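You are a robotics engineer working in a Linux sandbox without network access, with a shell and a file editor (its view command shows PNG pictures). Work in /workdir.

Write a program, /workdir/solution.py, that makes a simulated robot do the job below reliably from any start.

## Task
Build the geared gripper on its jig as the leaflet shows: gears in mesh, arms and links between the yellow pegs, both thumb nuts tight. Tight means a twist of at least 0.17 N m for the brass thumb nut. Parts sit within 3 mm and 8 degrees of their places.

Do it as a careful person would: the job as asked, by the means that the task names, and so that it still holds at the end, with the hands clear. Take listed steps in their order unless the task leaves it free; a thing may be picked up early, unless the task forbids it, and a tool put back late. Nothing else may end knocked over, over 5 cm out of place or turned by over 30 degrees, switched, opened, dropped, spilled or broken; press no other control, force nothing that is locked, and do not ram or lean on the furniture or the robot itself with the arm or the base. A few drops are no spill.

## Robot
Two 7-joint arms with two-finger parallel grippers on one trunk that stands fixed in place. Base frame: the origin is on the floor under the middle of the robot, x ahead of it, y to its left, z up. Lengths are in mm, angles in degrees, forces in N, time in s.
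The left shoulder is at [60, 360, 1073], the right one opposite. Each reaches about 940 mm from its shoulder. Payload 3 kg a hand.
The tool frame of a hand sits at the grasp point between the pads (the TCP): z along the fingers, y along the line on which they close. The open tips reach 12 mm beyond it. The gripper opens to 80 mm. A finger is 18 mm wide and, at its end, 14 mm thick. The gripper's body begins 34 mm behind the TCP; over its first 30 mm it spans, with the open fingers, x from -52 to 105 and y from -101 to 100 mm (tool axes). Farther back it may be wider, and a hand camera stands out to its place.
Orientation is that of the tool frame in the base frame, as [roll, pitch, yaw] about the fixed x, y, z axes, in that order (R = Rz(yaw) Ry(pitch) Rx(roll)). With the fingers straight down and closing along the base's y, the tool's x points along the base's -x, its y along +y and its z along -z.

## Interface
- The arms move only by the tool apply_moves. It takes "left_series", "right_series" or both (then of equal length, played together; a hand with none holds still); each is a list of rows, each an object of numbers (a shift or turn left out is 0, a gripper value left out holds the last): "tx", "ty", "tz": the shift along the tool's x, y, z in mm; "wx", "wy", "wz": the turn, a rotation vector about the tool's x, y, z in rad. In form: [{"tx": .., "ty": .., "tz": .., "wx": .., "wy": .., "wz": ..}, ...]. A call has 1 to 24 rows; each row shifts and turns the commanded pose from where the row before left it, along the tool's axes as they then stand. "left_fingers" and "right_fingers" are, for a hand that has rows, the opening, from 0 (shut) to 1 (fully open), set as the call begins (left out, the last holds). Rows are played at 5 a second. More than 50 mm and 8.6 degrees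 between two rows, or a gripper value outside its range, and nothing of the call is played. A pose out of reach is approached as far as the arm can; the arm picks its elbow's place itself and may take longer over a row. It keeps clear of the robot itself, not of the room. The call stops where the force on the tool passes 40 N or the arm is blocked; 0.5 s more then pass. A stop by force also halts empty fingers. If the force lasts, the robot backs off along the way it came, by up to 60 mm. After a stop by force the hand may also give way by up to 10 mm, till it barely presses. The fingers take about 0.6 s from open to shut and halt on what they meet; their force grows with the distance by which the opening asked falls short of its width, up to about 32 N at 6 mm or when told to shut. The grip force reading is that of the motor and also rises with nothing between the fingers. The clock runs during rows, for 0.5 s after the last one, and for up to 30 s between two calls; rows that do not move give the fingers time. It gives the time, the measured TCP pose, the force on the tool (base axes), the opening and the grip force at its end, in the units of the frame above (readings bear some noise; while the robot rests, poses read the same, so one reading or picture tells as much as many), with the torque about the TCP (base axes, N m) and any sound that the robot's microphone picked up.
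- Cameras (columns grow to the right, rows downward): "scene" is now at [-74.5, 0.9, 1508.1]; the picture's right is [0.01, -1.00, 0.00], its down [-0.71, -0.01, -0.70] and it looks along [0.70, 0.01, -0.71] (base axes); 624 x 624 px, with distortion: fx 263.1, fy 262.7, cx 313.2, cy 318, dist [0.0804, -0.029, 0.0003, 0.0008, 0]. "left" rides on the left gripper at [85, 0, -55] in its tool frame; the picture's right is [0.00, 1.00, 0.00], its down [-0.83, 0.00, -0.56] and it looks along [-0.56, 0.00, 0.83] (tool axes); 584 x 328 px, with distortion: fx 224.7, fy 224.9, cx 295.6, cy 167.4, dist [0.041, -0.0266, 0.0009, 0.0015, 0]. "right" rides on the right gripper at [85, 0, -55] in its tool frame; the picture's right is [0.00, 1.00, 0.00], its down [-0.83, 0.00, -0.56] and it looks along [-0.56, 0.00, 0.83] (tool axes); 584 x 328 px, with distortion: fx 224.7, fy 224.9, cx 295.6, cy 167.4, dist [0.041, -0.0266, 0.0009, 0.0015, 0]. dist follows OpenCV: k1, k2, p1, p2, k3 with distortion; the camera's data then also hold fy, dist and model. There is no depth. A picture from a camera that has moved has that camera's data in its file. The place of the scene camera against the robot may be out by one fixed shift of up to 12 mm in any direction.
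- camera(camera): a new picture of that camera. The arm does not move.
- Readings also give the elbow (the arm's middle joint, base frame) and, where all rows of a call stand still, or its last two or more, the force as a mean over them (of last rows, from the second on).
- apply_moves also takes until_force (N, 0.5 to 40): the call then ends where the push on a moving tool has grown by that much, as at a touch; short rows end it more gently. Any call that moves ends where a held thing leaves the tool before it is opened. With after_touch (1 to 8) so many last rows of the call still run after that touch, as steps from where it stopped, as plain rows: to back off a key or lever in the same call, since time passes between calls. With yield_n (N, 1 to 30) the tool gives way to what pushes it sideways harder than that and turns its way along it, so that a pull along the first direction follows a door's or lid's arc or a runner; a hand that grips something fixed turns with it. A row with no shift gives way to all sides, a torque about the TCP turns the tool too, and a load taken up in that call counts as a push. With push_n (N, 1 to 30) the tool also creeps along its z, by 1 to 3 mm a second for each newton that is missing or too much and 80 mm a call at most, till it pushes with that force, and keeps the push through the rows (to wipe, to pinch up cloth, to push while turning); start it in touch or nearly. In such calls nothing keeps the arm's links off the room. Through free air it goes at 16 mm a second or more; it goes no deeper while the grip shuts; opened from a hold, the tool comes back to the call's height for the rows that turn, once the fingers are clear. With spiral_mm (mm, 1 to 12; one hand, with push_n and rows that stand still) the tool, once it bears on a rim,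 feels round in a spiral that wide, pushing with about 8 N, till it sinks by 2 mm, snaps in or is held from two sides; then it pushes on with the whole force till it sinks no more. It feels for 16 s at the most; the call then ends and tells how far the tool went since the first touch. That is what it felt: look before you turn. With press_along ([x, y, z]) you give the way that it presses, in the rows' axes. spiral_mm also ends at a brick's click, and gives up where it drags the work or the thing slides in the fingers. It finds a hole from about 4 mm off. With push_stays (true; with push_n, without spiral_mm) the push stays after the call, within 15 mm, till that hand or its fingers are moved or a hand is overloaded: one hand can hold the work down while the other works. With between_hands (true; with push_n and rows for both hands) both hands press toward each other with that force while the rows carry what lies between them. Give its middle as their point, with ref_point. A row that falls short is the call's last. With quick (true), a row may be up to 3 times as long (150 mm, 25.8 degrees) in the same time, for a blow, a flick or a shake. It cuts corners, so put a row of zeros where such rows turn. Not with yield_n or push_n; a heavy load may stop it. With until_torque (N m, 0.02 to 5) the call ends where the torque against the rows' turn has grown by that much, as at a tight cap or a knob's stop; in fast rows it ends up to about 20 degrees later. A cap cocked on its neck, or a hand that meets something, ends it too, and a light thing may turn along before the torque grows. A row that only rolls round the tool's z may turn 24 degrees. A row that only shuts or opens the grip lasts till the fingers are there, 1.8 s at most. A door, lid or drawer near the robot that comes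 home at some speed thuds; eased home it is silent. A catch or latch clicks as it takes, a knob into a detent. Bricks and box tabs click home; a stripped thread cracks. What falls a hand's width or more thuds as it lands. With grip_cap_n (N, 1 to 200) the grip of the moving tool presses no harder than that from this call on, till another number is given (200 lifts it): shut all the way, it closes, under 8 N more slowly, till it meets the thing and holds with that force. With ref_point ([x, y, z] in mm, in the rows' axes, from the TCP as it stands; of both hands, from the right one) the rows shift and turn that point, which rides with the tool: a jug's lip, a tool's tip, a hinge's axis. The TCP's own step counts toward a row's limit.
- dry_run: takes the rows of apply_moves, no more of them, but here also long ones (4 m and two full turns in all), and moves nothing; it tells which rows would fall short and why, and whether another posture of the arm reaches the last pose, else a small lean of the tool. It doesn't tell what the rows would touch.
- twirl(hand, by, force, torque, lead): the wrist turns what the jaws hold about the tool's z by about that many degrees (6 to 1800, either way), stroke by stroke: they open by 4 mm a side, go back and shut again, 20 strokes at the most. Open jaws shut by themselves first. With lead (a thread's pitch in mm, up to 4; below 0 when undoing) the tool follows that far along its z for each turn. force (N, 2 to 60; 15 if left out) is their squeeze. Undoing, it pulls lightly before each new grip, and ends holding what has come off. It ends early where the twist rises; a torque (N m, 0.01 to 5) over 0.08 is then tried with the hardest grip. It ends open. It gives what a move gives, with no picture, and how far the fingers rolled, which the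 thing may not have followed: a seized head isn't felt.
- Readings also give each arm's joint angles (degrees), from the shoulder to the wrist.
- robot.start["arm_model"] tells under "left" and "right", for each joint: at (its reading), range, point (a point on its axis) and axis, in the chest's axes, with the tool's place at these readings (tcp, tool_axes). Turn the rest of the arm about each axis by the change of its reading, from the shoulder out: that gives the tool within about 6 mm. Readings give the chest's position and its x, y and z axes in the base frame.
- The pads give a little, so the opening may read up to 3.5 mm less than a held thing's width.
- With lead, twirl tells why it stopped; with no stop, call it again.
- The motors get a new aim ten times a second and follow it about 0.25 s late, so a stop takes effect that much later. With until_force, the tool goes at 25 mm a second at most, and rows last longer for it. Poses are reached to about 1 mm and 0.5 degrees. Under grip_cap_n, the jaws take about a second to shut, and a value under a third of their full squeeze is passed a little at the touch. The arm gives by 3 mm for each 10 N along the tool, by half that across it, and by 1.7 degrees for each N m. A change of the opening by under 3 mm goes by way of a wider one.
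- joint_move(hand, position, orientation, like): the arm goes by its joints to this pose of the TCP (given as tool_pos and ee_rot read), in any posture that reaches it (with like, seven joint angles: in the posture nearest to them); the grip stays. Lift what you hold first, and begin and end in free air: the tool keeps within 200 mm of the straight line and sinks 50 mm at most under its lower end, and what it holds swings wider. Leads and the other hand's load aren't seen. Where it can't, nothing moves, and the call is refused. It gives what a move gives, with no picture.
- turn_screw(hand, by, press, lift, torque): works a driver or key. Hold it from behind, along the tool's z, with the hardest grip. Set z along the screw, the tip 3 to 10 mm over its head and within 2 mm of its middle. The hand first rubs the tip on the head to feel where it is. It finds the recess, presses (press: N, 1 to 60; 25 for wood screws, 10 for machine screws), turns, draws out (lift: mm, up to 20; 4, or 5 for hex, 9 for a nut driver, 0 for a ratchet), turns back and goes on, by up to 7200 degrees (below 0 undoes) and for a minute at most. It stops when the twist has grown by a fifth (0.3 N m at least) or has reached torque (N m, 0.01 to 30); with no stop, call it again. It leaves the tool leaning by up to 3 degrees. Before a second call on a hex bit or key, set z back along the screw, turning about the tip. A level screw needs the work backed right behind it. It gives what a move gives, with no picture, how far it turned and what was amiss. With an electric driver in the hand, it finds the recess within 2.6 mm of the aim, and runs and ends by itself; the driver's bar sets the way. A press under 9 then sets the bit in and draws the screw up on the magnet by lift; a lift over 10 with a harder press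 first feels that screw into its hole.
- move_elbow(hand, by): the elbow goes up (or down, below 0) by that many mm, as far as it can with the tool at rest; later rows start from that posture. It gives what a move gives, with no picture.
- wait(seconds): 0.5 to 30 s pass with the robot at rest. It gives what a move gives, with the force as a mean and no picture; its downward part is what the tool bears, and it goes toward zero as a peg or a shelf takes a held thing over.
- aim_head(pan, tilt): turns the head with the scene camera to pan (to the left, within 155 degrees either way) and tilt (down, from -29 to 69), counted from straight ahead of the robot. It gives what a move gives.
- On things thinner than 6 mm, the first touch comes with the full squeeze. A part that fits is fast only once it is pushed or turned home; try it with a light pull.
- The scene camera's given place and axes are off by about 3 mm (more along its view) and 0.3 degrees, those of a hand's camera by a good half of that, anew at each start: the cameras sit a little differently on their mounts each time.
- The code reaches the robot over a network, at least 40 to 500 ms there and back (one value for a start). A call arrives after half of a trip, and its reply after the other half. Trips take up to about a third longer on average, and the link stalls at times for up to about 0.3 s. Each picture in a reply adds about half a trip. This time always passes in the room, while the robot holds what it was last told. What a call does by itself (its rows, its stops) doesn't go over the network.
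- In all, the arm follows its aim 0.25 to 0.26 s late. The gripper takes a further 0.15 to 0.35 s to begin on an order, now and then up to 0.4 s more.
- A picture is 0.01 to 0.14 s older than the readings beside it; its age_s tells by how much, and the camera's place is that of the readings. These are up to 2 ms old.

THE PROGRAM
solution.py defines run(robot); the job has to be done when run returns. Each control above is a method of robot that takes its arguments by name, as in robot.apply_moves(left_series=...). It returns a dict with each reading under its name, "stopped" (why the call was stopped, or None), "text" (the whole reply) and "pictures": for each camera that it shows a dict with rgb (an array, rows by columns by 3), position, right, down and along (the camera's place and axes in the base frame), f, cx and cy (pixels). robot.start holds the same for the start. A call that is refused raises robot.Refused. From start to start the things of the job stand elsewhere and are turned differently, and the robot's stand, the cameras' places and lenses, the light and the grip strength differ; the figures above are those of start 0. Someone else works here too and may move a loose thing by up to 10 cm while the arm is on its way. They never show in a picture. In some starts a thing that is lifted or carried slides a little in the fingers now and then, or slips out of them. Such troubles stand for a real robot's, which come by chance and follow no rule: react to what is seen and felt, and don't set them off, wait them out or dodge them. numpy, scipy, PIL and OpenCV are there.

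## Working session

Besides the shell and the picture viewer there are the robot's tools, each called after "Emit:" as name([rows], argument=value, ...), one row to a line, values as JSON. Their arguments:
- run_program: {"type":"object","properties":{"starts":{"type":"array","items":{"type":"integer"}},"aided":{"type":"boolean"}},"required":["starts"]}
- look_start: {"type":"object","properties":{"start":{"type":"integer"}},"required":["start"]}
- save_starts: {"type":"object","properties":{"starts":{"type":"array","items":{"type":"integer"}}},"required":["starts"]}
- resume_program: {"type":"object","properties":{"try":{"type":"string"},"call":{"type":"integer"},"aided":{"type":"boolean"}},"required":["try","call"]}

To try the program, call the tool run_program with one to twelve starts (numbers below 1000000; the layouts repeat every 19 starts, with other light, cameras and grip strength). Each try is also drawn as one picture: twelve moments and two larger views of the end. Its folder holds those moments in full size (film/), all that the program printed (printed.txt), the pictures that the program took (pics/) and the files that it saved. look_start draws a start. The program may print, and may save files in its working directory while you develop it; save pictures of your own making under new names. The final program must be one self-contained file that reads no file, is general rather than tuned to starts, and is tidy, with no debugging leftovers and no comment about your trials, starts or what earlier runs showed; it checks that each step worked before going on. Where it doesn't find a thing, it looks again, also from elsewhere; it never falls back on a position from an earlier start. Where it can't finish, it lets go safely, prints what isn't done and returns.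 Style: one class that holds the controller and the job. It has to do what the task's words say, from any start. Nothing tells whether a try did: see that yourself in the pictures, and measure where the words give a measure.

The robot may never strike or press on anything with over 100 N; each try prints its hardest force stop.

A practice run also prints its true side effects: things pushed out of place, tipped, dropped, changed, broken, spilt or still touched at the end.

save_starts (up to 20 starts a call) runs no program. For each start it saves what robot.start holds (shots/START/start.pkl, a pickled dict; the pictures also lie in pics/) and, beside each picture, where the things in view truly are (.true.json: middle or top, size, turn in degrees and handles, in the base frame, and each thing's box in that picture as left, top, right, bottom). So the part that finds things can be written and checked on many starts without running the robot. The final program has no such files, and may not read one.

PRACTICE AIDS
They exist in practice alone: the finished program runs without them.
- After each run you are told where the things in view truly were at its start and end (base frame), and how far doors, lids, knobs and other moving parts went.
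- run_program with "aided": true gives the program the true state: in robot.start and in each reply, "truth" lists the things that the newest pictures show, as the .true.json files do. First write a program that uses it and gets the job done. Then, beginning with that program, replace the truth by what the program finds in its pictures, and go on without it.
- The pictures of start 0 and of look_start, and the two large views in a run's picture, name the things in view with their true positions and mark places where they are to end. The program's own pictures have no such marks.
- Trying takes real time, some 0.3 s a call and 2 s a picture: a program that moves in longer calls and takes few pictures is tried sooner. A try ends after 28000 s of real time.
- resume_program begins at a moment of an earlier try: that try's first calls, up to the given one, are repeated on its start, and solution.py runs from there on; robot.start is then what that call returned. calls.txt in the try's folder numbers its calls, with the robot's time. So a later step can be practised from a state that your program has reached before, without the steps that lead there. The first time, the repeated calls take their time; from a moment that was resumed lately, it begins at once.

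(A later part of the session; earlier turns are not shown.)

```bash
cd /workdir; sed -n 1,420p src/d_job.py
```

```text
# ---------------------------------------------------------------- the job


def seat(kind, place, z=0.0, yaw=0.0, entry=18.3, wiggle=0.6):
    """A part's place in the jig's frame; entry is how far above it the part first meets a pin."""
    return Record(kind=kind, pose=frame(*place, z, yaw), entry=entry, wiggle=wiggle)


# In the order of the leaflet.
SEATS = {
    "left gear arm": seat("gear arm", GEAR_PIN, yaw=ARM_ANGLE),
    "right gear arm": seat("gear arm", np.multiply(GEAR_PIN, (1, -1)), yaw=-ARM_ANGLE, wiggle=1.5),
    "pinion": seat("pinion", PINION_PIN, entry=14, wiggle=3),
    "left link": seat("link", LINK_PIN, yaw=ARM_ANGLE),
    "right link": seat("link", np.multiply(LINK_PIN, (1, -1)), yaw=-ARM_ANGLE),
    "left jaw": seat("left jaw", polar(ARM, ARM_ANGLE) + GEAR_PIN, THICKNESS, entry=12),
    "right jaw": seat("right jaw", (polar(ARM, ARM_ANGLE) + GEAR_PIN) * (1, -1), THICKNESS, entry=12),
    "cover": seat("cover", (0, 0), COVER_SEAT, entry=17.7),
    "front nut": seat("nut", STUDS[0], COVER_SEAT + THICKNESS, entry=9.2),
    "rear nut": seat("nut", STUDS[1], COVER_SEAT + THICKNESS, entry=9.2),
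}
HOVER, MOST_DROP, DRAG_COST = 55.0, 3.6, 9.0
PITCH, THREAD = 1.0, 6.2
# Where a part is tried that does not slip over its pins: shift, its direction, and share of the wiggle.
PROBES = [(0, 0, 0)] * 2 + [(0.6, 150 * k, (1, 0, -1)[k % 3]) for k in range(6)] \
    + [(1.1, 30 + 150 * k, (0, 1.5, -1.5)[k % 3]) for k in range(9)]
# A held part may sink, or pivot about the pads.
SINK, SLIDE, PADS = (0, 0, 5, 0, 0, 0), (0, 0, 5, 0, 15, 0), frame(z=-PAD)


def is_tight(twists):
    """Judges a nut by the noisy readings since it got snug; a weak grip slips round it before they get high."""
    return max(twists, default=0) >= 0.26 or len(twists) > 21 and np.mean(sorted(twists)[-3:]) >= 0.185


class Builder:
    """Works with one hand at a time while the other is parked. A setback raises RuntimeError."""

    def __init__(self, robot):
        self.robot, self.state = robot, robot.start
        self.hand = "right"
        self.correction = {hand: np.eye(4) for hand in SIDES}
        hands = {hand: camera_pose(robot.start["pictures"][hand]) @ inv(CAMERA) for hand in SIDES}
        self.bias = {hand: pose[:3, 3] - self.read("tool_pos", hand) for hand, pose in hands.items()}
        self.aim, self.readings, self.setbacks = self.pose(), 1, 0
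        self.jig = self.chart = self.held = None
        self.loose, self.lost, self.misses = [], [], []
        self.mounted, self.turns, self.done = {}, {}, set()
        self.trim = {hand: np.zeros(3) for hand in SIDES}

    # ------------------------------------------------------------ moving

    def read(self, name, hand=None):
        return np.array(self.state[f"{hand or self.hand}_{name}"], float)

    def pose(self):
        return frame(*self.read("tool_pos") + self.bias[self.hand], *self.read("ee_rot")[::-1]) @ TOOL

    def play(self, rows, opening=None, **options):
        """Plays rows; tells whether they ran to their end."""
        if opening is not None:
            options[self.hand + "_fingers"] = min(opening / OPEN, 1.0)
        for first in range(0, len(rows), 24):
            self.state = self.robot.apply_moves(**{self.hand + "_series": rows[first:first + 24]}, **options)
            if self.held and self.read("gripper_width") < self.held.width - 4:
                self.lost.append(thing(self.held.kind, self.pose() @ self.held.offset))
                self.held, self.aim = None, self.pose()
                raise RuntimeError(f"the {self.lost[-1].kind} slipped out of the fingers")
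            if self.state["stopped"]:
                return False
        return True

    def follow(self, poses, rest=0, **options):
        """Moves through poses. The joints stick, so after short moves the aim is known as a mean of readings."""
        ended = self.play([row(start, end) for start, end in zip(poses, poses[1:])] + [{}] * rest, **options)
        reached = self.pose()
        asked = poses[-1] if ended else min(poses, key=lambda pose: norm((pose - reached)[:3, 3]))
        steady = (ended or "until_force" in options) and near(poses[0], asked, 25, 5) and near(asked, reached, 3, 2)
        self.readings = min(self.readings + 1, 8) if steady else 1
        self.aim = between(asked, reached, 1 / self.readings)
        return ended

    def go(self, target, rest=0, **options):
        """Moves straight through free air."""
        for _ in range(3):
            if not self.follow(way(self.hand, self.aim, target, 25 if self.held else 45), rest, **options):
                reason = self.state["stopped"]
                self.play([{}])
                raise RuntimeError(f"the {self.hand} hand was stopped: {reason}")
            if near(self.pose(), target, 5, 3):
                return
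        raise RuntimeError(f"the {self.hand} hand falls short of {target[:3, 3].round()}")

    def travel(self, target, **options):
        """Goes up, across by the shortest way that is clear, and down."""
        start, relief = self.pose(), self.relief()
        lowest = max(start[2, 3], target[2, 3], self.chart.table + 65)
        detours = sorted(product((0, 20, 50, 100, 170), (0, 40, 80, 130)), key=sum)
        over_all = max(0, self.chart.table + 240 - lowest), 80
        for margin, (lift, back) in [*product((5.0, 0.5), detours), (None, over_all)]:
            ends = [raised(pose, lowest + lift - pose[2, 3]) for pose in (start, target)]
            route = [ends[0], frame(-back) @ ends[0], frame(-back) @ ends[1], ends[1]]
            if margin is None or self.is_clear(relief, route, margin):
                break
        for stop, following in zip(route, [*route[1:], target]):
            if not near(stop, self.pose(), 3, 2) and not near(stop, following, 3, 2):
                self.go(stop)
        self.go(target, rest=2, **options)

    def is_clear(self, relief, route, margin):
        points = hand_points(0, round(float(self.read("gripper_width"))), margin)
        load = rim(thing(self.held.kind, self.held.offset)) if self.held else np.zeros((1, 3))
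        return all(clearance(relief, moved(pose, points)) > margin and clearance(relief, moved(pose, load)) > margin
                   for start, end in zip(route, route[1:]) for pose in way(self.hand, start, end, 12))

    def lower(self, target, pace, force):
        """Moves gently, until it meets this force; tells whether it got there."""
        return self.follow(way(self.hand, self.aim, target, pace), until_force=force)

    def settle(self, target, pace):
        """Comes down on the target in stages, which steady the aim."""
        start = self.aim
        return all(self.lower(between(start, target, share), pace, 6) for share in (0.4, 0.7, 0.88, 1))

    def release(self, opening):
        self.held = None
        self.play([{}], opening=opening)

    def park(self):
        rest = frame(420, 470 * SIDES[self.hand], max(1000, self.chart.table + 260 if self.chart else 0))
        (self.travel if self.chart else self.go)(rest, opening=OPEN)
        self.state = self.robot.move_elbow(hand=self.hand, by=150)

    def use(self, hand):
        if hand != self.hand:
            self.park()
            self.hand = hand
            self.aim, self.readings = self.pose(), 1

    # ------------------------------------------------------------ seeing

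    def assembly(self, without=None):
        return [self.jig] + [thing(SEATS[name].kind, self.jig.pose @ pose)
                             for name, pose in self.mounted.items() if name != without]

    def stock(self, kind):
        return [part for part in self.loose if part.kind == kind]

    def relief(self, without=()):
        parts = [part for part in self.loose if id(part) not in map(id, without)]
        return make_relief(self.chart, self.assembly() + parts)

    def look(self):
        picture = self.robot.camera(camera=self.hand)["pictures"][self.hand]
        camera = camera_pose(picture)
        hand = camera @ inv(CAMERA)
        view = make_view(picture, camera @ self.correction[self.hand],
                         [Record(shape=fingers(self.read("gripper_width")), pose=hand)])
        view.hand = hand
        return view

    def load(self, view):
        return [thing(self.held.kind, view.hand @ self.held.offset)] if self.held else []

    def find_jig(self):
        start = self.pose()
        for y in (None, 0, -200, 200, 400):
            if y is not None:
                self.go(frame(560, y, start[2, 3]), rest=2)
            self.jig = spot_jig(self.look())
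            if self.jig:
                return
        raise RuntimeError("the jig is not to be seen")

    def locate_jig(self, view, freedom=FLAT, without=None):
        """Follows the jig, which is not fixed to the table; a part that is not yet seated is left out."""
        things, others = self.assembly(without), self.load(view)
        if without:
            others += [thing(SEATS[without].kind, raised(self.seat(without), lift)) for lift in (0, 3, 6)]
        pose, quality = fit([view], things, others, freedom)
        if quality < SURE["jig"]:
            guesses = search(view, things, self.jig.pose[2, 3], middle(self.jig), 120)
            pose, quality = max((fit([view], carried(things, guess), others, freedom, spans=(9, 5, 3, 2))
                                 for guess, _ in guesses), key=lambda result: result[1])
        if quality < SURE["jig"] * (0.7 if near(pose, self.jig.pose, 2.5, 1) else 1):
            raise RuntimeError("the jig is not where it was")
        self.jig = thing("jig", pose)

    def station(self, turn, height, back, place=None):
        """A pose from which the hand's camera looks at a place on the table, or at the jig."""
        centre = frame(*(self.jig.pose[:2, 3] if place is None else place[:2]), self.jig.pose[2, 3] + height)
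        return drawn_in(self.hand, centre @ frame(yaw=bearing(self.hand, centre) + turn) @ frame(-back))

    def feel_height(self):
        """Touches a bare spot of the jig's plate with the shut fingers."""
        for height in (130, 90):
            self.go(drawn_in(self.hand, raised(self.jig.pose, height)), rest=2)
            self.locate_jig(self.look(), (30, 30, 30, 30, 0, 0))
        spot = self.jig.pose @ frame(-20, 48 * SIDES[self.hand], TIP + 35)
        self.go(spot, opening=0)
        if self.lower(raised(spot, -60), 2, 3):
            raise RuntimeError("the fingers do not meet the jig")
        self.jig.pose[2, 3] = self.pose()[2, 3] - TIP
        self.go(raised(self.aim, 70))
        self.chart = make_chart(self.jig)

    def calibrate(self):
        """Finds how the hand's camera sits on its mount, from several views of the jig."""
        x, y, z = self.jig.pose[:3, 3]
        stations = [self.station(*where) for where in ((0, 150, 30), (-55, 92, 10), (0, 62, 0), (55, 92, 10))]
        views, poses = [], []
        for station in stations + [frame(x - 55, y + 110 * SIDES[self.hand], z + 150)]:
            self.go(drawn_in(self.hand, station), rest=2, opening=OPEN)
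            views.append(self.look())
            self.locate_jig(views[-1], (30, 30, 10, 30, 0, 0))
            poses.append(self.jig.pose.copy())
            self.jig.pose[2, 3] = z
        self.correction[self.hand], self.jig.pose, quality = adjust_camera(views, poses, self.jig.pose)
        if quality < 0.6:
            self.correction[self.hand] = np.eye(4)
            raise RuntimeError("the views of the jig do not agree")
        for view in views:
            carve(self.chart, view, [self.jig])

    def scan(self, anew=None):
        """Brings the list of loose parts and the chart up to date with what the hand sees."""
        view = self.look()
        if in_sight(view, self.jig)[0] > 0.8 and fit([view], self.assembly(), self.load(view), spans=[3])[1] < 0.3:
            with suppress(RuntimeError):
                self.locate_jig(view)
        view.occluders += self.load(view)
        fixed, known, doubtful = self.assembly(), [], []
        for part in self.loose:
            others = fixed + [other for other in self.loose if other is not part]
            shown, coloured = in_sight(view, part, others)
            part.fresh = False
            if shown < 0.75 and part is not anew or norm(middle(part) - view.pose[:3, 3]) > 380:
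                known.append(part)
                continue
            pose, quality = fit([view], [part], others)
            if quality > SURE[part.kind] and shown > 0.5:
                part.pose, part.fresh = pose, part is anew
                (doubtful if part is anew else known).append(part)
            elif coloured > 0.45 and part is not anew:
                doubtful.append(part)
        found = detect(view, self.chart.table, fixed + known)
        for part in found:
            part.fresh = norm(middle(part) - view.pose[:3, 3]) < 230
        self.loose = known + found + [part for part in doubtful
                                      if all(norm(middle(part) - middle(new)) > 25 for new in found)]
        carve(self.chart, view, fixed + self.loose)

    def check(self, part):
        """Looks afresh for a part below the hand; one that does not show counts as lost."""
        count = len(self.stock(part.kind))
        self.scan(anew=part)
        self.lost += [part] * (len(self.stock(part.kind)) < count)

    def lookouts(self, hand, turn=0):
        """The poses from which a hand looks over its side of the table."""
        side, (x, y, _) = SIDES[hand], middle(self.jig)
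        return [drawn_in(hand, frame(x + ahead, y + side * aside, self.chart.table + height, side * yaw + turn))
                for ahead, aside, height, yaw in LOOKOUTS]

    def survey(self, wanted=None, turn=0):
        """Looks over the hand's side of the table, until a part of the wanted kind is known."""
        for pose in self.lookouts(self.hand, turn):
            if not self.stock(wanted):
                self.travel(pose, opening=OPEN)
                self.scan()

    def track_down(self, kind):
        """Hunts for a part wherever its colour shows on the table on nothing that is known; gives it, or None."""
        tried = []
        for hand in sorted(SIDES, key=lambda other: other != self.hand):
            self.use(hand)
            for pose in self.lookouts(hand):
                self.travel(pose, opening=OPEN)
                for _, place, _ in stains(self.look(), [kind], self.chart.table, self.assembly() + self.loose):
                    if all(norm(place - other) > 50 for other in tried) and (part := self.hunt(kind, place)):
                        return part
                    tried.append(place)
        return None

    def hunt(self, kind, place):
        """Looks from three sides for a part near this place that may lie askew; gives it, or None."""
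        relief, table, views = self.relief(), self.chart.table, []
        for turn, height, back in (0, 92, 10), (-60, 80, 45), (60, 80, 45):
            turn += 12 * (0, 1, -1)[self.setbacks % 3]
            stations = [frame(-more) @ self.station(turn, height + more, back, place) for more in range(0, 141, 20)]
            for pose in [pose for pose in stations if self.is_clear(relief, [pose, pose], 5)][:1]:
                self.travel(pose, opening=OPEN)
                views.append(self.look())
        if len(views) < 2:
            return None
        across = np.arange(-105, 106, 3)
        space = np.stack(np.meshgrid(place[0] + across, place[1] + across, table + np.arange(3, 66, 3)), -1)
        bare = make_relief(self.chart, []).heights[::CELL, ::CELL] < table + 45
        inside = sample(~grown(~bare, 6), cells(self.chart, space))
        return find_stray(views, kind, self.assembly() + self.loose, space, inside,
                          at_height(self.chart.ground[bare], table))

    def seek(self, kind):
        """Sees to lost parts, then looks about until a part of this kind is known to lie on the table."""
        self.retrieve()
        for turn in (0, 35, -35):
            for hand in sorted(SIDES, key=lambda other: other != self.hand):
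                if not self.stock(kind):
                    self.use(hand)
                    self.survey(kind, turn)
            if not self.stock(kind):
                self.lost.append(thing(kind, self.jig.pose))
                self.retrieve()
        if not self.stock(kind):
            raise RuntimeError(f"no {kind} is to be seen")

    def retrieve(self):
        """Finds each lost part, gets it flat on the table, and looks whether it knocked anything off the jig."""
        for _ in range(8):
            if not self.lost:
                return
            part = self.hunt(self.lost[-1].kind, middle(self.lost[-1])) or self.track_down(self.lost[-1].kind)
            if part and (lean(part.pose) > 4 or self.perch(part) > 2):
                self.lost[-1] = part
                self.rescue(part)
                continue
            self.lost.pop()
            if part:
                self.loose.append(self.lying(part.kind, part.pose))
                if self.mounted and not self.lost:
                    self.travel(self.station(0, 110, 40), opening=OPEN)
                    self.inspect()
        raise RuntimeError("a part that fell does not come to lie flat")

    def rescue(self, part):
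        """Lays a lost part down anew, or draws it off what it leans on."""
        takes = self.takes(part, rescues(part.kind))
        if lean(part.pose) > 35:
            for take in takes:
                take.cost += laying(part.kind, take.grasp).cost / 3
        elif all(take.cost > DRAG_COST for take in takes) and bottom(part) < self.chart.table + 3:
            takes += self.drags(part)
        if not takes:
            raise RuntimeError(f"no hand has room to take the {part.kind} from where it fell")
        take = min(takes, key=lambda take: take.cost + lean(take.stance.pose) / 10)
        self.use(take.hand)
        self.travel(raised(take.stance.pose, HOVER), opening=take.stance.opening)
        if take.drag is None:
            self.grip(take)
            self.lost.pop()
            self.put_down(doubt=True)
        else:
            self.drag(take)

    def lying(self, kind, pose):
        """A part that lies flat on the table below this pose."""
        return thing(kind, frame(*pose[:2, 3], self.chart.table, heading(pose)))

    def perch(self, part):
        """How much higher a part's middle is than if it lay flat on the table."""
        return middle(part)[2] - self.chart.table - THICKNESS / 2

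    # ------------------------------------------------------------ planning

    def seat(self, name):
        """Where a part is to go, as its mounted neighbours lie."""
        pose, mounted = SEATS[name].pose, {other: self.mounted.get(other, SEATS[other].pose) for other in SEATS}
        if name == "right gear arm":
            pose = pose @ frame(yaw=np.clip(ARM_ANGLE - heading(mounted["left gear arm"]), -0.7, 0.7))
        elif name == "pinion":
            pose = pose @ frame(yaw=-1.5 * (heading(mounted["right gear arm"]) + ARM_ANGLE))
        elif name.endswith("link"):
            pose = frame(*pose[:3, 3], heading(mounted[name.replace("link", "gear arm")]))
        elif name.endswith("jaw"):
            side = name.split()[0]
            first, second = (complex(*moved(mounted[f"{side} {part}"], (ARM, 0, 0))[:2])
                             for part in ("gear arm", "link"))
            span = complex(JAW_SPAN[0], JAW_SPAN[1] * SIDES[side])
            centre = (first + second) / 2
            pose = (frame(centre.real, centre.imag, THICKNESS, np.angle((second - first) / span, deg=True))
                    @ frame(-span.real / 2, -span.imag / 2))
        return self.jig.pose @ pose

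    def takes(self, part, grasps, without=()):
        """The ways to take a part from where it lies, cheapest first."""
        found = holds(self.relief([part, *without]), part.kind, part.pose, grasps)
        for take in found:
            take.part, take.onward, take.drag = part, None, None
            if take.stance.lift:
                lift = frame(*take.stance.lift * take.stance.pose[2, :3])
                take.grasp = grasp_at(take.grasp.pose @ lift, take.grasp.width)
            away = norm((take.stance.pose - self.pose())[:2, 3]) / 100 \
                + abs(wrap(heading(take.stance.pose) - heading(self.pose()))) / 30
            take.cost += 1.5 if take.hand != self.hand else min(away, 1.0)
            take.cost += 6 * sum(near(take.stance.pose, miss, 6, 8) for miss in self.misses)
        return sorted(found, key=lambda take: take.cost)

    def fetches(self, part, without=()):
        """The ways to get a part away from where it lies: by a pinch, else by drawing it along."""
        found = self.takes(part, pinches(part.kind), without)
        if all(take.cost > DRAG_COST for take in found):
            found += self.drags(part, without)
        return sorted(found, key=lambda take: take.cost)

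    def drags(self, part, without=()):
        """The ways to draw a part into the open under a fingertip."""
        found = []
        for take in self.takes(part, presses(part.kind), without)[:24]:
            if len(found) < 4:
                take.cost, take.drag = take.cost + DRAG_COST, self.way_out(take, without)
                found += [take] * (take.drag is not None)
        return found

    def way_out(self, take, without):
        """The shift that best gets a part away from its neighbours and from high things, or None."""
        part, relief = take.part, self.relief([take.part, *without])
        from_high, from_any = (elbow_room(self.chart, relief, height) for height in (45, 3))
        edge, hand = rim(part), moved(raised(take.stance.pose, -self.perch(part)), hand_points(OPEN, OPEN, 0.5))

        def freedom(step):
```

```bash
cd /workdir; sed -n 420,810p src/d_job.py
```

```text
        def freedom(step):
            return min(from_high(moved(step, [middle(part)]))[0], 110) + min(from_any(moved(step, edge)).min(), 32)

        best, most = None, freedom(frame()) + 15
        for direction in range(0, 360, 15):
            for distance in range(5, 111, 5):
                step = frame(*polar(distance, direction))
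                if clearance(relief, moved(step, np.vstack([hand, edge + (0, 0, 2)]))) < 0:
                    break
                if freedom(step) - distance / 20 > most and from_high(moved(step, edge)).all():
                    best, most = step, freedom(step) - distance / 20
        return best

    def plan(self, name):
        """The part to take next and how; one that can't go straight to its seat is first laid elsewhere."""
        kind = SEATS[name].kind
        self.seek(kind)
        parts = self.stock(kind)
        mounts = holds(self.relief(), kind, self.seat(name), GRASPS[kind], MOST_DROP)
        if not mounts:
            raise RuntimeError(f"no hand has room to mount the {name}")
        direct = [(take.cost + mount.stance.cost, take) for part in parts
                  for take, mount in product(self.takes(part, GRASPS[kind]), mounts)
                  if take.hand == mount.hand and take.grasp is mount.grasp and take.stance.cost < ROOM[-1][2]]
        if direct:
            return min(direct, key=lambda option: option[0])[1]
        takes = sorted((take for part in parts for take in self.fetches(part)), key=lambda take: take.cost)
        for take in takes[:8]:
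            take.onward = mounts[:8]
            if take.drag is not None or self.free_spot(take.part, take.hand, take.grasp, take.onward):
                return take
        for part, other in product(parts, self.loose):
            if not takes and 0 < norm(middle(other) - middle(part)) < 150 and self.fetches(part, [other]):
                takes = self.fetches(other)
        if not takes:
            self.loose = [part for part in self.loose if part.kind != kind]
            raise RuntimeError(f"no hand has room to take the {kind}")
        takes[0].onward = []
        return takes[0]

    def free_spot(self, part, hand, grasp, onward=(), margin=12):
        """A stance that lays a part on the bare table, such that one of the onward holds can take it."""
        relief, best = self.relief([part]), None
        room, home = elbow_room(self.chart, relief, 1), thing(part.kind, frame())
        spots = self.chart.ground[::6, ::6].reshape(-1, 2)
        handy = moved(self.jig.pose, (15, 0, 0))[:2]
        for spot in sorted(spots[room(spots) > margin + 8], key=lambda spot: norm(spot - handy))[:120]:
            for yaw in sorted(range(0, SYMMETRY.get(part.kind, 360), 30), key=lambda yaw: abs(wrap(yaw))):
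                pose = frame(*spot, self.chart.table, yaw) @ frame(*-middle(home)[:2])
                if room(moved(pose, rim(home))).min() < margin:
                    continue
                down = best_stance(relief, hand, part.kind, pose, grasp, 0.5)
                ups = [(best_stance(relief, hold.hand, part.kind, pose, hold.grasp), hold) for hold in onward if down]
                costs = [up.cost + hold.cost - onward[0].cost for up, hold in ups if up] if onward else [0]
                if down and costs and (best is None or down.cost + min(costs) < best.cost):
                    best = Record(cost=down.cost + min(costs), pose=down.pose, opening=down.opening)
                    if best.cost < 1:
                        return best
        return best

    # ------------------------------------------------------------ handling parts

    def pick(self, name):
        """Takes the next part for this seat, or draws it into the open, after a last look from right above it."""
        for looks in range(9):
            take = self.plan(name)
            hover = raised(take.stance.pose, HOVER)
            self.use(take.hand)
            if take.part.fresh and near(self.pose(), hover, 25, 25):
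                self.go(hover, opening=take.stance.opening, rest=2)
                break
            if take.part.fresh and looks > 3:
                self.travel(hover, opening=take.stance.opening)
                break
            self.travel(hover, opening=OPEN)
            self.check(take.part)
        else:
            raise RuntimeError(f"the {take.part.kind} does not stay in sight")
        take.part.fresh = False
        if take.drag is None:
            self.grip(take)
        else:
            self.drag(take)
            self.check(take.part)
        return take

    def drag(self, take):
        target = take.stance.pose
        self.misses.append(target)
        if not self.settle(raised(target, 4), 4):
            raise RuntimeError(f"the fingers met something beside the {take.part.kind}")
        if not self.lower(self.aim @ inv(take.grasp.skew), 0.4, 2.5):
            self.go(between(self.aim, raised(target, 4), 0.2))
        if self.lower(raised(self.aim, -7 - self.perch(take.part)), 0.5, 3):
            raise RuntimeError(f"the finger does not come to rest on the {take.part.kind}")
        self.follow(way(self.hand, self.aim, take.drag @ self.aim, 2.5), push_n=4)
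        self.go(raised(self.aim, HOVER), rest=2)
        take.part.pose = take.drag @ take.part.pose

    def grip(self, take):
        part = take.part
        self.misses.append(take.stance.pose)
        if not self.settle(take.stance.pose, 4):
            raise RuntimeError(f"the fingers met something beside the {part.kind}")
        self.play([{}], opening=0)
        width = self.read("gripper_width")
        if not -(take.grasp.width / 2 if self.lost else 3.5) < width - take.grasp.width < 1.5:
            self.release(take.stance.opening)
            raise RuntimeError(f"the fingers shut to {width} mm on the {part.kind}")
        self.misses.pop()
        self.loose = [other for other in self.loose if other is not part]
        self.held = Record(kind=part.kind, width=width, grasp=take.grasp)
        self.measure_hold(take.stance.pose)

    def measure_hold(self, target):
        """Notes how the part lies in the fingers while it still rests where it was."""
        view, held, others = self.look(), self.held, self.assembly() + self.loose
        shove = inv(target) @ view.hand
        pose = target @ frame(y=shove[1, 3], yaw=heading(shove)) @ inv(held.grasp.pose)
        freedom = 3, 1, 0, 0 if held.kind in SYMMETRY else 1, 0, 0
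        fitted, quality = fit([view], [thing(held.kind, pose)], others, freedom)
        pose = fitted if quality > SURE[held.kind] and near(fitted, pose, 3, 3) else pose
        held.offset = held.first = inv(view.hand) @ pose
        held.play = SINK if held.kind == "pinion" else SLIDE
        held.reference = inv(view.hand) @ fit([view], [thing(held.kind, pose)], others, held.play, view.hand @ PADS)[0]

    def check_hold(self, view):
        """Follows the part if it has slid in the fingers."""
        held, others = self.held, self.assembly() + self.loose
        expected = view.hand @ held.offset @ inv(held.first) @ held.reference
        pads = view.hand @ PADS
        guesses = [pads @ frame(pitch=pitch) @ inv(pads) @ expected for pitch in (0, -12, 12, -24, 24)]
        fits = [fit([view], [thing(held.kind, guess)], others, held.play, pads, (6, 3, 2))
                for guess in guesses[:1 if held.play is SINK else None]]
        pose, quality = fits[0] if fits[0][1] > SURE[held.kind] else max(fits, key=lambda result: result[1])
        slid = inv(view.hand) @ pose @ inv(held.reference) @ held.first
        if quality > 0.7 * SURE[held.kind] and not near(slid, held.offset, 1.3, 2.5):
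            held.offset = slid

    def put_down(self, onward=(), doubt=False):
        """Lays the held part on a free spot of the table; if there is doubt how it lies there, it counts as lost."""
        held = self.held
        for _ in range(3):
            grasp = grasp_at(inv(held.offset), held.grasp.width)
            askew = laying(held.kind, grasp)
            options = (grasp, onward), (grasp, ()), (askew, (), 52), (askew, ())
            spot = next(filter(None, (self.free_spot(held, self.hand, *option) for option in options)), None)
            if not spot:
                raise RuntimeError(f"there is no free spot for the {held.kind}")
            if near(self.pose(), raised(spot.pose, HOVER), 10, 10):
                break
            self.travel(raised(spot.pose, HOVER))
            self.scan()
        self.travel(raised(spot.pose, HOVER))
        if self.lower(raised(spot.pose, 8), 5, 5):
            self.lower(raised(spot.pose, 0.3), 1, 3)
        pose = self.pose() @ held.offset
        self.release(spot.opening)
        if doubt or lean(pose) > 12:
            self.lost.append(thing(held.kind, pose))
        else:
            self.loose.append(self.lying(held.kind, pose))
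        self.go(raised(self.aim, HOVER))

    def approach(self, name, like):
        """The stance that holds the part on its seat, or as little above it as the fingers allow."""
        grasp = grasp_at(inv(self.held.offset), self.held.grasp.width)
        if self.held.kind == "nut":
            start = self.strokes(name)[0]
            place = frame(*self.seat(name)[:3, 3], heading(start.pose) - heading(grasp.pose))
            return Record(pose=raised(place, THREAD) @ grasp.pose, opening=start.opening, lift=THREAD)
        found = best_stance(self.relief(), self.hand, self.held.kind, self.seat(name), grasp, MOST_DROP + 1.5, like)
        if not found:
            raise RuntimeError(f"there is no room to mount the {name} as it is held")
        return found

    def bring_over(self, name):
        """Holds the part just over its pins, by a close look at the jig and at the part."""
        for looks in range(5):
            target = self.approach(name, self.pose() if looks else None)
            entry = raised(target.pose, SEATS[name].entry + 2 - target.lift)
            hover = raised(entry, 14)
            if looks and near(self.pose(), hover, 8, 6):
                break
            self.travel(hover)
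            view = self.look()
            self.locate_jig(view)
            self.check_hold(view)
        else:
            raise RuntimeError(f"the place of the {name} does not hold still")
        self.go(hover)
        if not self.settle(entry, 2):
            raise RuntimeError(f"the {name} met something over its place")
        return target

    def insert(self, name):
        """Slips the held part over its pins, shifting it a little whenever it comes to rest on something."""
        target, offset = self.bring_over(name), self.held.offset
        centre, deepest, probes = target.pose @ offset, self.aim[2, 3] - 2, list(PROBES)
        while probes:
            shift, direction, share = probes.pop(0)
            aim = centre @ frame(*polar(shift, direction), yaw=share * SEATS[name].wiggle) @ inv(offset)
            if self.state["stopped"]:
                self.lower(raised(aim, self.aim[2, 3] - aim[2, 3] + 2), 2, 8)
            slack = 3.2 if len(probes) < 5 and self.held.kind != "nut" else max(1.8, 3.2 - target.lift)
            if self.lower(aim, 0.5, 3.5) or self.pose()[2, 3] < aim[2, 3] + slack:
                return target
            if self.pose()[2, 3] < deepest - 1.2:
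                deepest, probes = self.pose()[2, 3], PROBES[1:]
                centre[:2, 3] = (self.pose() @ offset)[:2, 3]
        raise RuntimeError(f"the {name} does not go down")

    def mount(self, name):
        target = self.insert(name)
        if SEATS[name].kind == "nut":
            self.held, self.mounted[name], self.turns[name] = None, SEATS[name].pose, 0.0
            self.lower(raised(self.aim, -1.5), 1, 10)
        else:
            pose = inv(self.jig.pose) @ self.pose() @ self.held.offset
            self.release(target.opening)
            self.mounted[name] = frame(*pose[:2, 3], SEATS[name].pose[2, 3], heading(pose))

    def verify(self, name):
        """Sees that the part is on its seat, if need be from elsewhere."""
        self.go(raised(self.aim, 35))
        self.play([{}, {}], opening=OPEN)
        for turn in (None, 0, 50, -50):
            if turn is not None:
                self.travel(self.station(turn, 90, 10))
            if name in self.inspect():
                return
        self.give_up(name)

    def inspect(self):
        """The mounted parts that show on their seats. Notes how they lie, and gives up one whose seat is bare."""
        view, seated = self.look(), {}
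        self.locate_jig(view)
        for name in [name for name in self.mounted if SEATS[name].kind != "nut"]:
            item, others = thing(SEATS[name].kind, self.jig.pose @ self.mounted[name]), self.assembly(name)
            shown, coloured = in_sight(view, item, others)
            if shown > 0.65 and coloured < 0.25:
                self.give_up(name)
            pose, quality = fit([view], [item], others)
            off = inv(self.seat(name)) @ pose
            askew = abs(wrap(heading(off), SYMMETRY.get(item.kind, 360))) > (7.5 if item.kind in SYMMETRY else 3)
            if quality > SURE[item.kind] and shown > 0.5 and norm(off[:2, 3]) < 2.2 and not askew:
                seated[name] = self.mounted[name] if name == "cover" else inv(self.jig.pose) @ pose
        self.mounted.update(seated)
        return seated

    def give_up(self, name):
        self.done.discard(name)
        self.lost.append(thing(SEATS[name].kind, self.jig.pose @ self.mounted.pop(name)))
        raise RuntimeError(f"the {name} is not on its seat")

    # ------------------------------------------------------------ nuts

    def strokes(self, name):
        """The stances of the longest clockwise turn that the hand has room for on a nut, 10 degrees apart."""
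        relief, grasp = make_relief(self.chart, self.assembly(name) + self.loose), GRASPS["nut"][0]
        place = self.seat(name)
        first = bearing(self.hand, place) - 45 * SIDES[self.hand] + 140
        options = [stance(relief, self.hand, frame(*place[:3, 3], first - turn) @ grasp.pose, grasp, MOST_DROP,
                          ROOM[2:3]) for turn in range(0, 281, 10)]
        longest = max((list(run) for free, run in groupby(options, bool) if free), key=len, default=[])
        if len(longest) < 7:
            raise RuntimeError(f"there is no room to turn the {name}")
        return longest

    def turn(self, name, hub, angle, **options):
        """Turns the nut clockwise about the upright axis through hub, following its thread."""
        start, steps = self.aim, np.linspace(0, angle, int(np.ceil(angle / 6)) + 1)
        poses = [frame(*hub, -PITCH * step / 360, -step) @ frame(*-hub) @ start for step in steps]
        ended = self.follow(poses, **options)
        self.turns[name] += (swing(self.hand, start) - swing(self.hand, self.pose())) / 360
        return ended

    def screw_down(self, name):
        """Spins the nut down stroke by stroke, then tightens it in small steps while reading the twist."""
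        gripped, snug, twists = self.read("gripper_width") < GRASPS["nut"][0].width + 1, False, []
        for _ in range(16):
            if not gripped:
                self.regrip(name)
            strokes, hub = self.strokes(name), self.aim[:2, 3]
            end = swing(self.hand, strokes[-1].pose)
            snug = snug or not self.turn(name, hub, swing(self.hand, self.aim) - end - 20, until_torque=0.1)
            while snug and swing(self.hand, self.aim) > end + 4 and not is_tight(twists):
                self.turn(name, hub, 3.5)
                twists.append(self.read("wrist_torque")[2])
                if len(twists) >= 10 and max(twists[-10:]) < 0.09:
                    snug, twists = False, []
            self.release(strokes[0].opening)
            gripped = False
            if is_tight(twists):
                if self.turns[name] > THREAD / PITCH - 1.2:
                    print(f"{name}: tight with {max(twists):.2f} N m after {self.turns[name]:.1f} turns")
                    return
                snug, twists = False, []
        raise RuntimeError(f"the {name} does not get tight")

    def regrip(self, name):
        """Swings the open hand back round the nut and grips it again, trimmed so as not to shove the jig."""
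        start = self.strokes(name)[0]
        if norm((start.pose - self.aim)[:3, 3]) > 15:
            self.travel(raised(start.pose, 40), opening=start.opening)
        else:
            back = swing(self.hand, start.pose) - swing(self.hand, self.aim)
            self.follow([self.aim @ frame(yaw=turn) for turn in np.linspace(0, back, int(back / 23) + 2)], rest=1)
        before = self.seat(name)
        self.locate_jig(self.look(), without=name)
        creep, trim = (self.seat(name) - before)[:3, 3], self.trim[self.hand]
        trim[:] = np.clip(trim - 0.5 * creep * (norm(creep) < 3), -1.2, 1.2)
        strokes = self.strokes(name)
        target = raised(frame(*trim) @ strokes[0].pose, max(option.lift for option in strokes) - strokes[0].lift + 0.8)
        if not all([self.lower(target, 2, 8), self.lower(target, 2, 8)]):
            raise RuntimeError(f"the fingers met something beside the {name}")
        self.play([{}], opening=0)
        if self.read("gripper_width") < GRASPS["nut"][0].width - 4:
            self.give_up(name)

    # ------------------------------------------------------------ the whole job

    def get_ready(self, hand):
        self.use(hand)
        if not self.chart:
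            self.find_jig()
            self.feel_height()
        else:
            self.travel(self.station(0, 150, 30))
        self.calibrate()
        self.survey()

    def missing(self):
        return [name for name in SEATS if name not in self.done]

    def place_next(self):
        name = self.missing()[0]
        for _ in range(6):
            if name not in self.mounted:
                take = self.pick(name)
                if take.onward is None:
                    self.mount(name)
                elif self.held:
                    self.put_down(take.onward)
        if name not in self.mounted:
            raise RuntimeError(f"no grip on the {name} suits its seat")
        (self.screw_down if SEATS[name].kind == "nut" else self.verify)(name)
        self.done.add(name)

    def let_go(self):
        """Gets the hand empty and up in free air."""
        if not self.held:
            self.release(self.read("gripper_width") + 6)
        self.go(raised(self.aim, max(0, self.chart.table + 85 - self.aim[2, 3]) if self.chart else 60))
        if self.held:
            self.put_down()

    def recover(self):
        self.let_go()
        if self.chart:
            self.go(raised(self.aim, 30), opening=OPEN, rest=2)
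            (self.retrieve if self.lost else self.scan)()

    def persist(self, step, *arguments, tries=6):
        """Does a step, anew after each setback; tells whether it worked."""
        for attempt in range(tries):
            try:
                if attempt:
                    self.recover()
                step(*arguments)
                return True
            except (RuntimeError, ValueError, self.robot.Refused) as setback:
                self.setbacks += 1
                print(setback)
        return False

    def build(self):
        self.use("left")
        if all(self.persist(self.get_ready, hand, tries=3) for hand in SIDES):
            for _ in range(2 * len(SEATS)):
                if not self.missing() or not self.persist(self.place_next):
                    break
        self.persist(self.let_go, tries=2)
        self.persist(self.park, tries=2)
        print("not done: " + ", ".join(self.missing()) if self.missing() else "the gripper is built")


def run(robot):
    Builder(robot).build()
```

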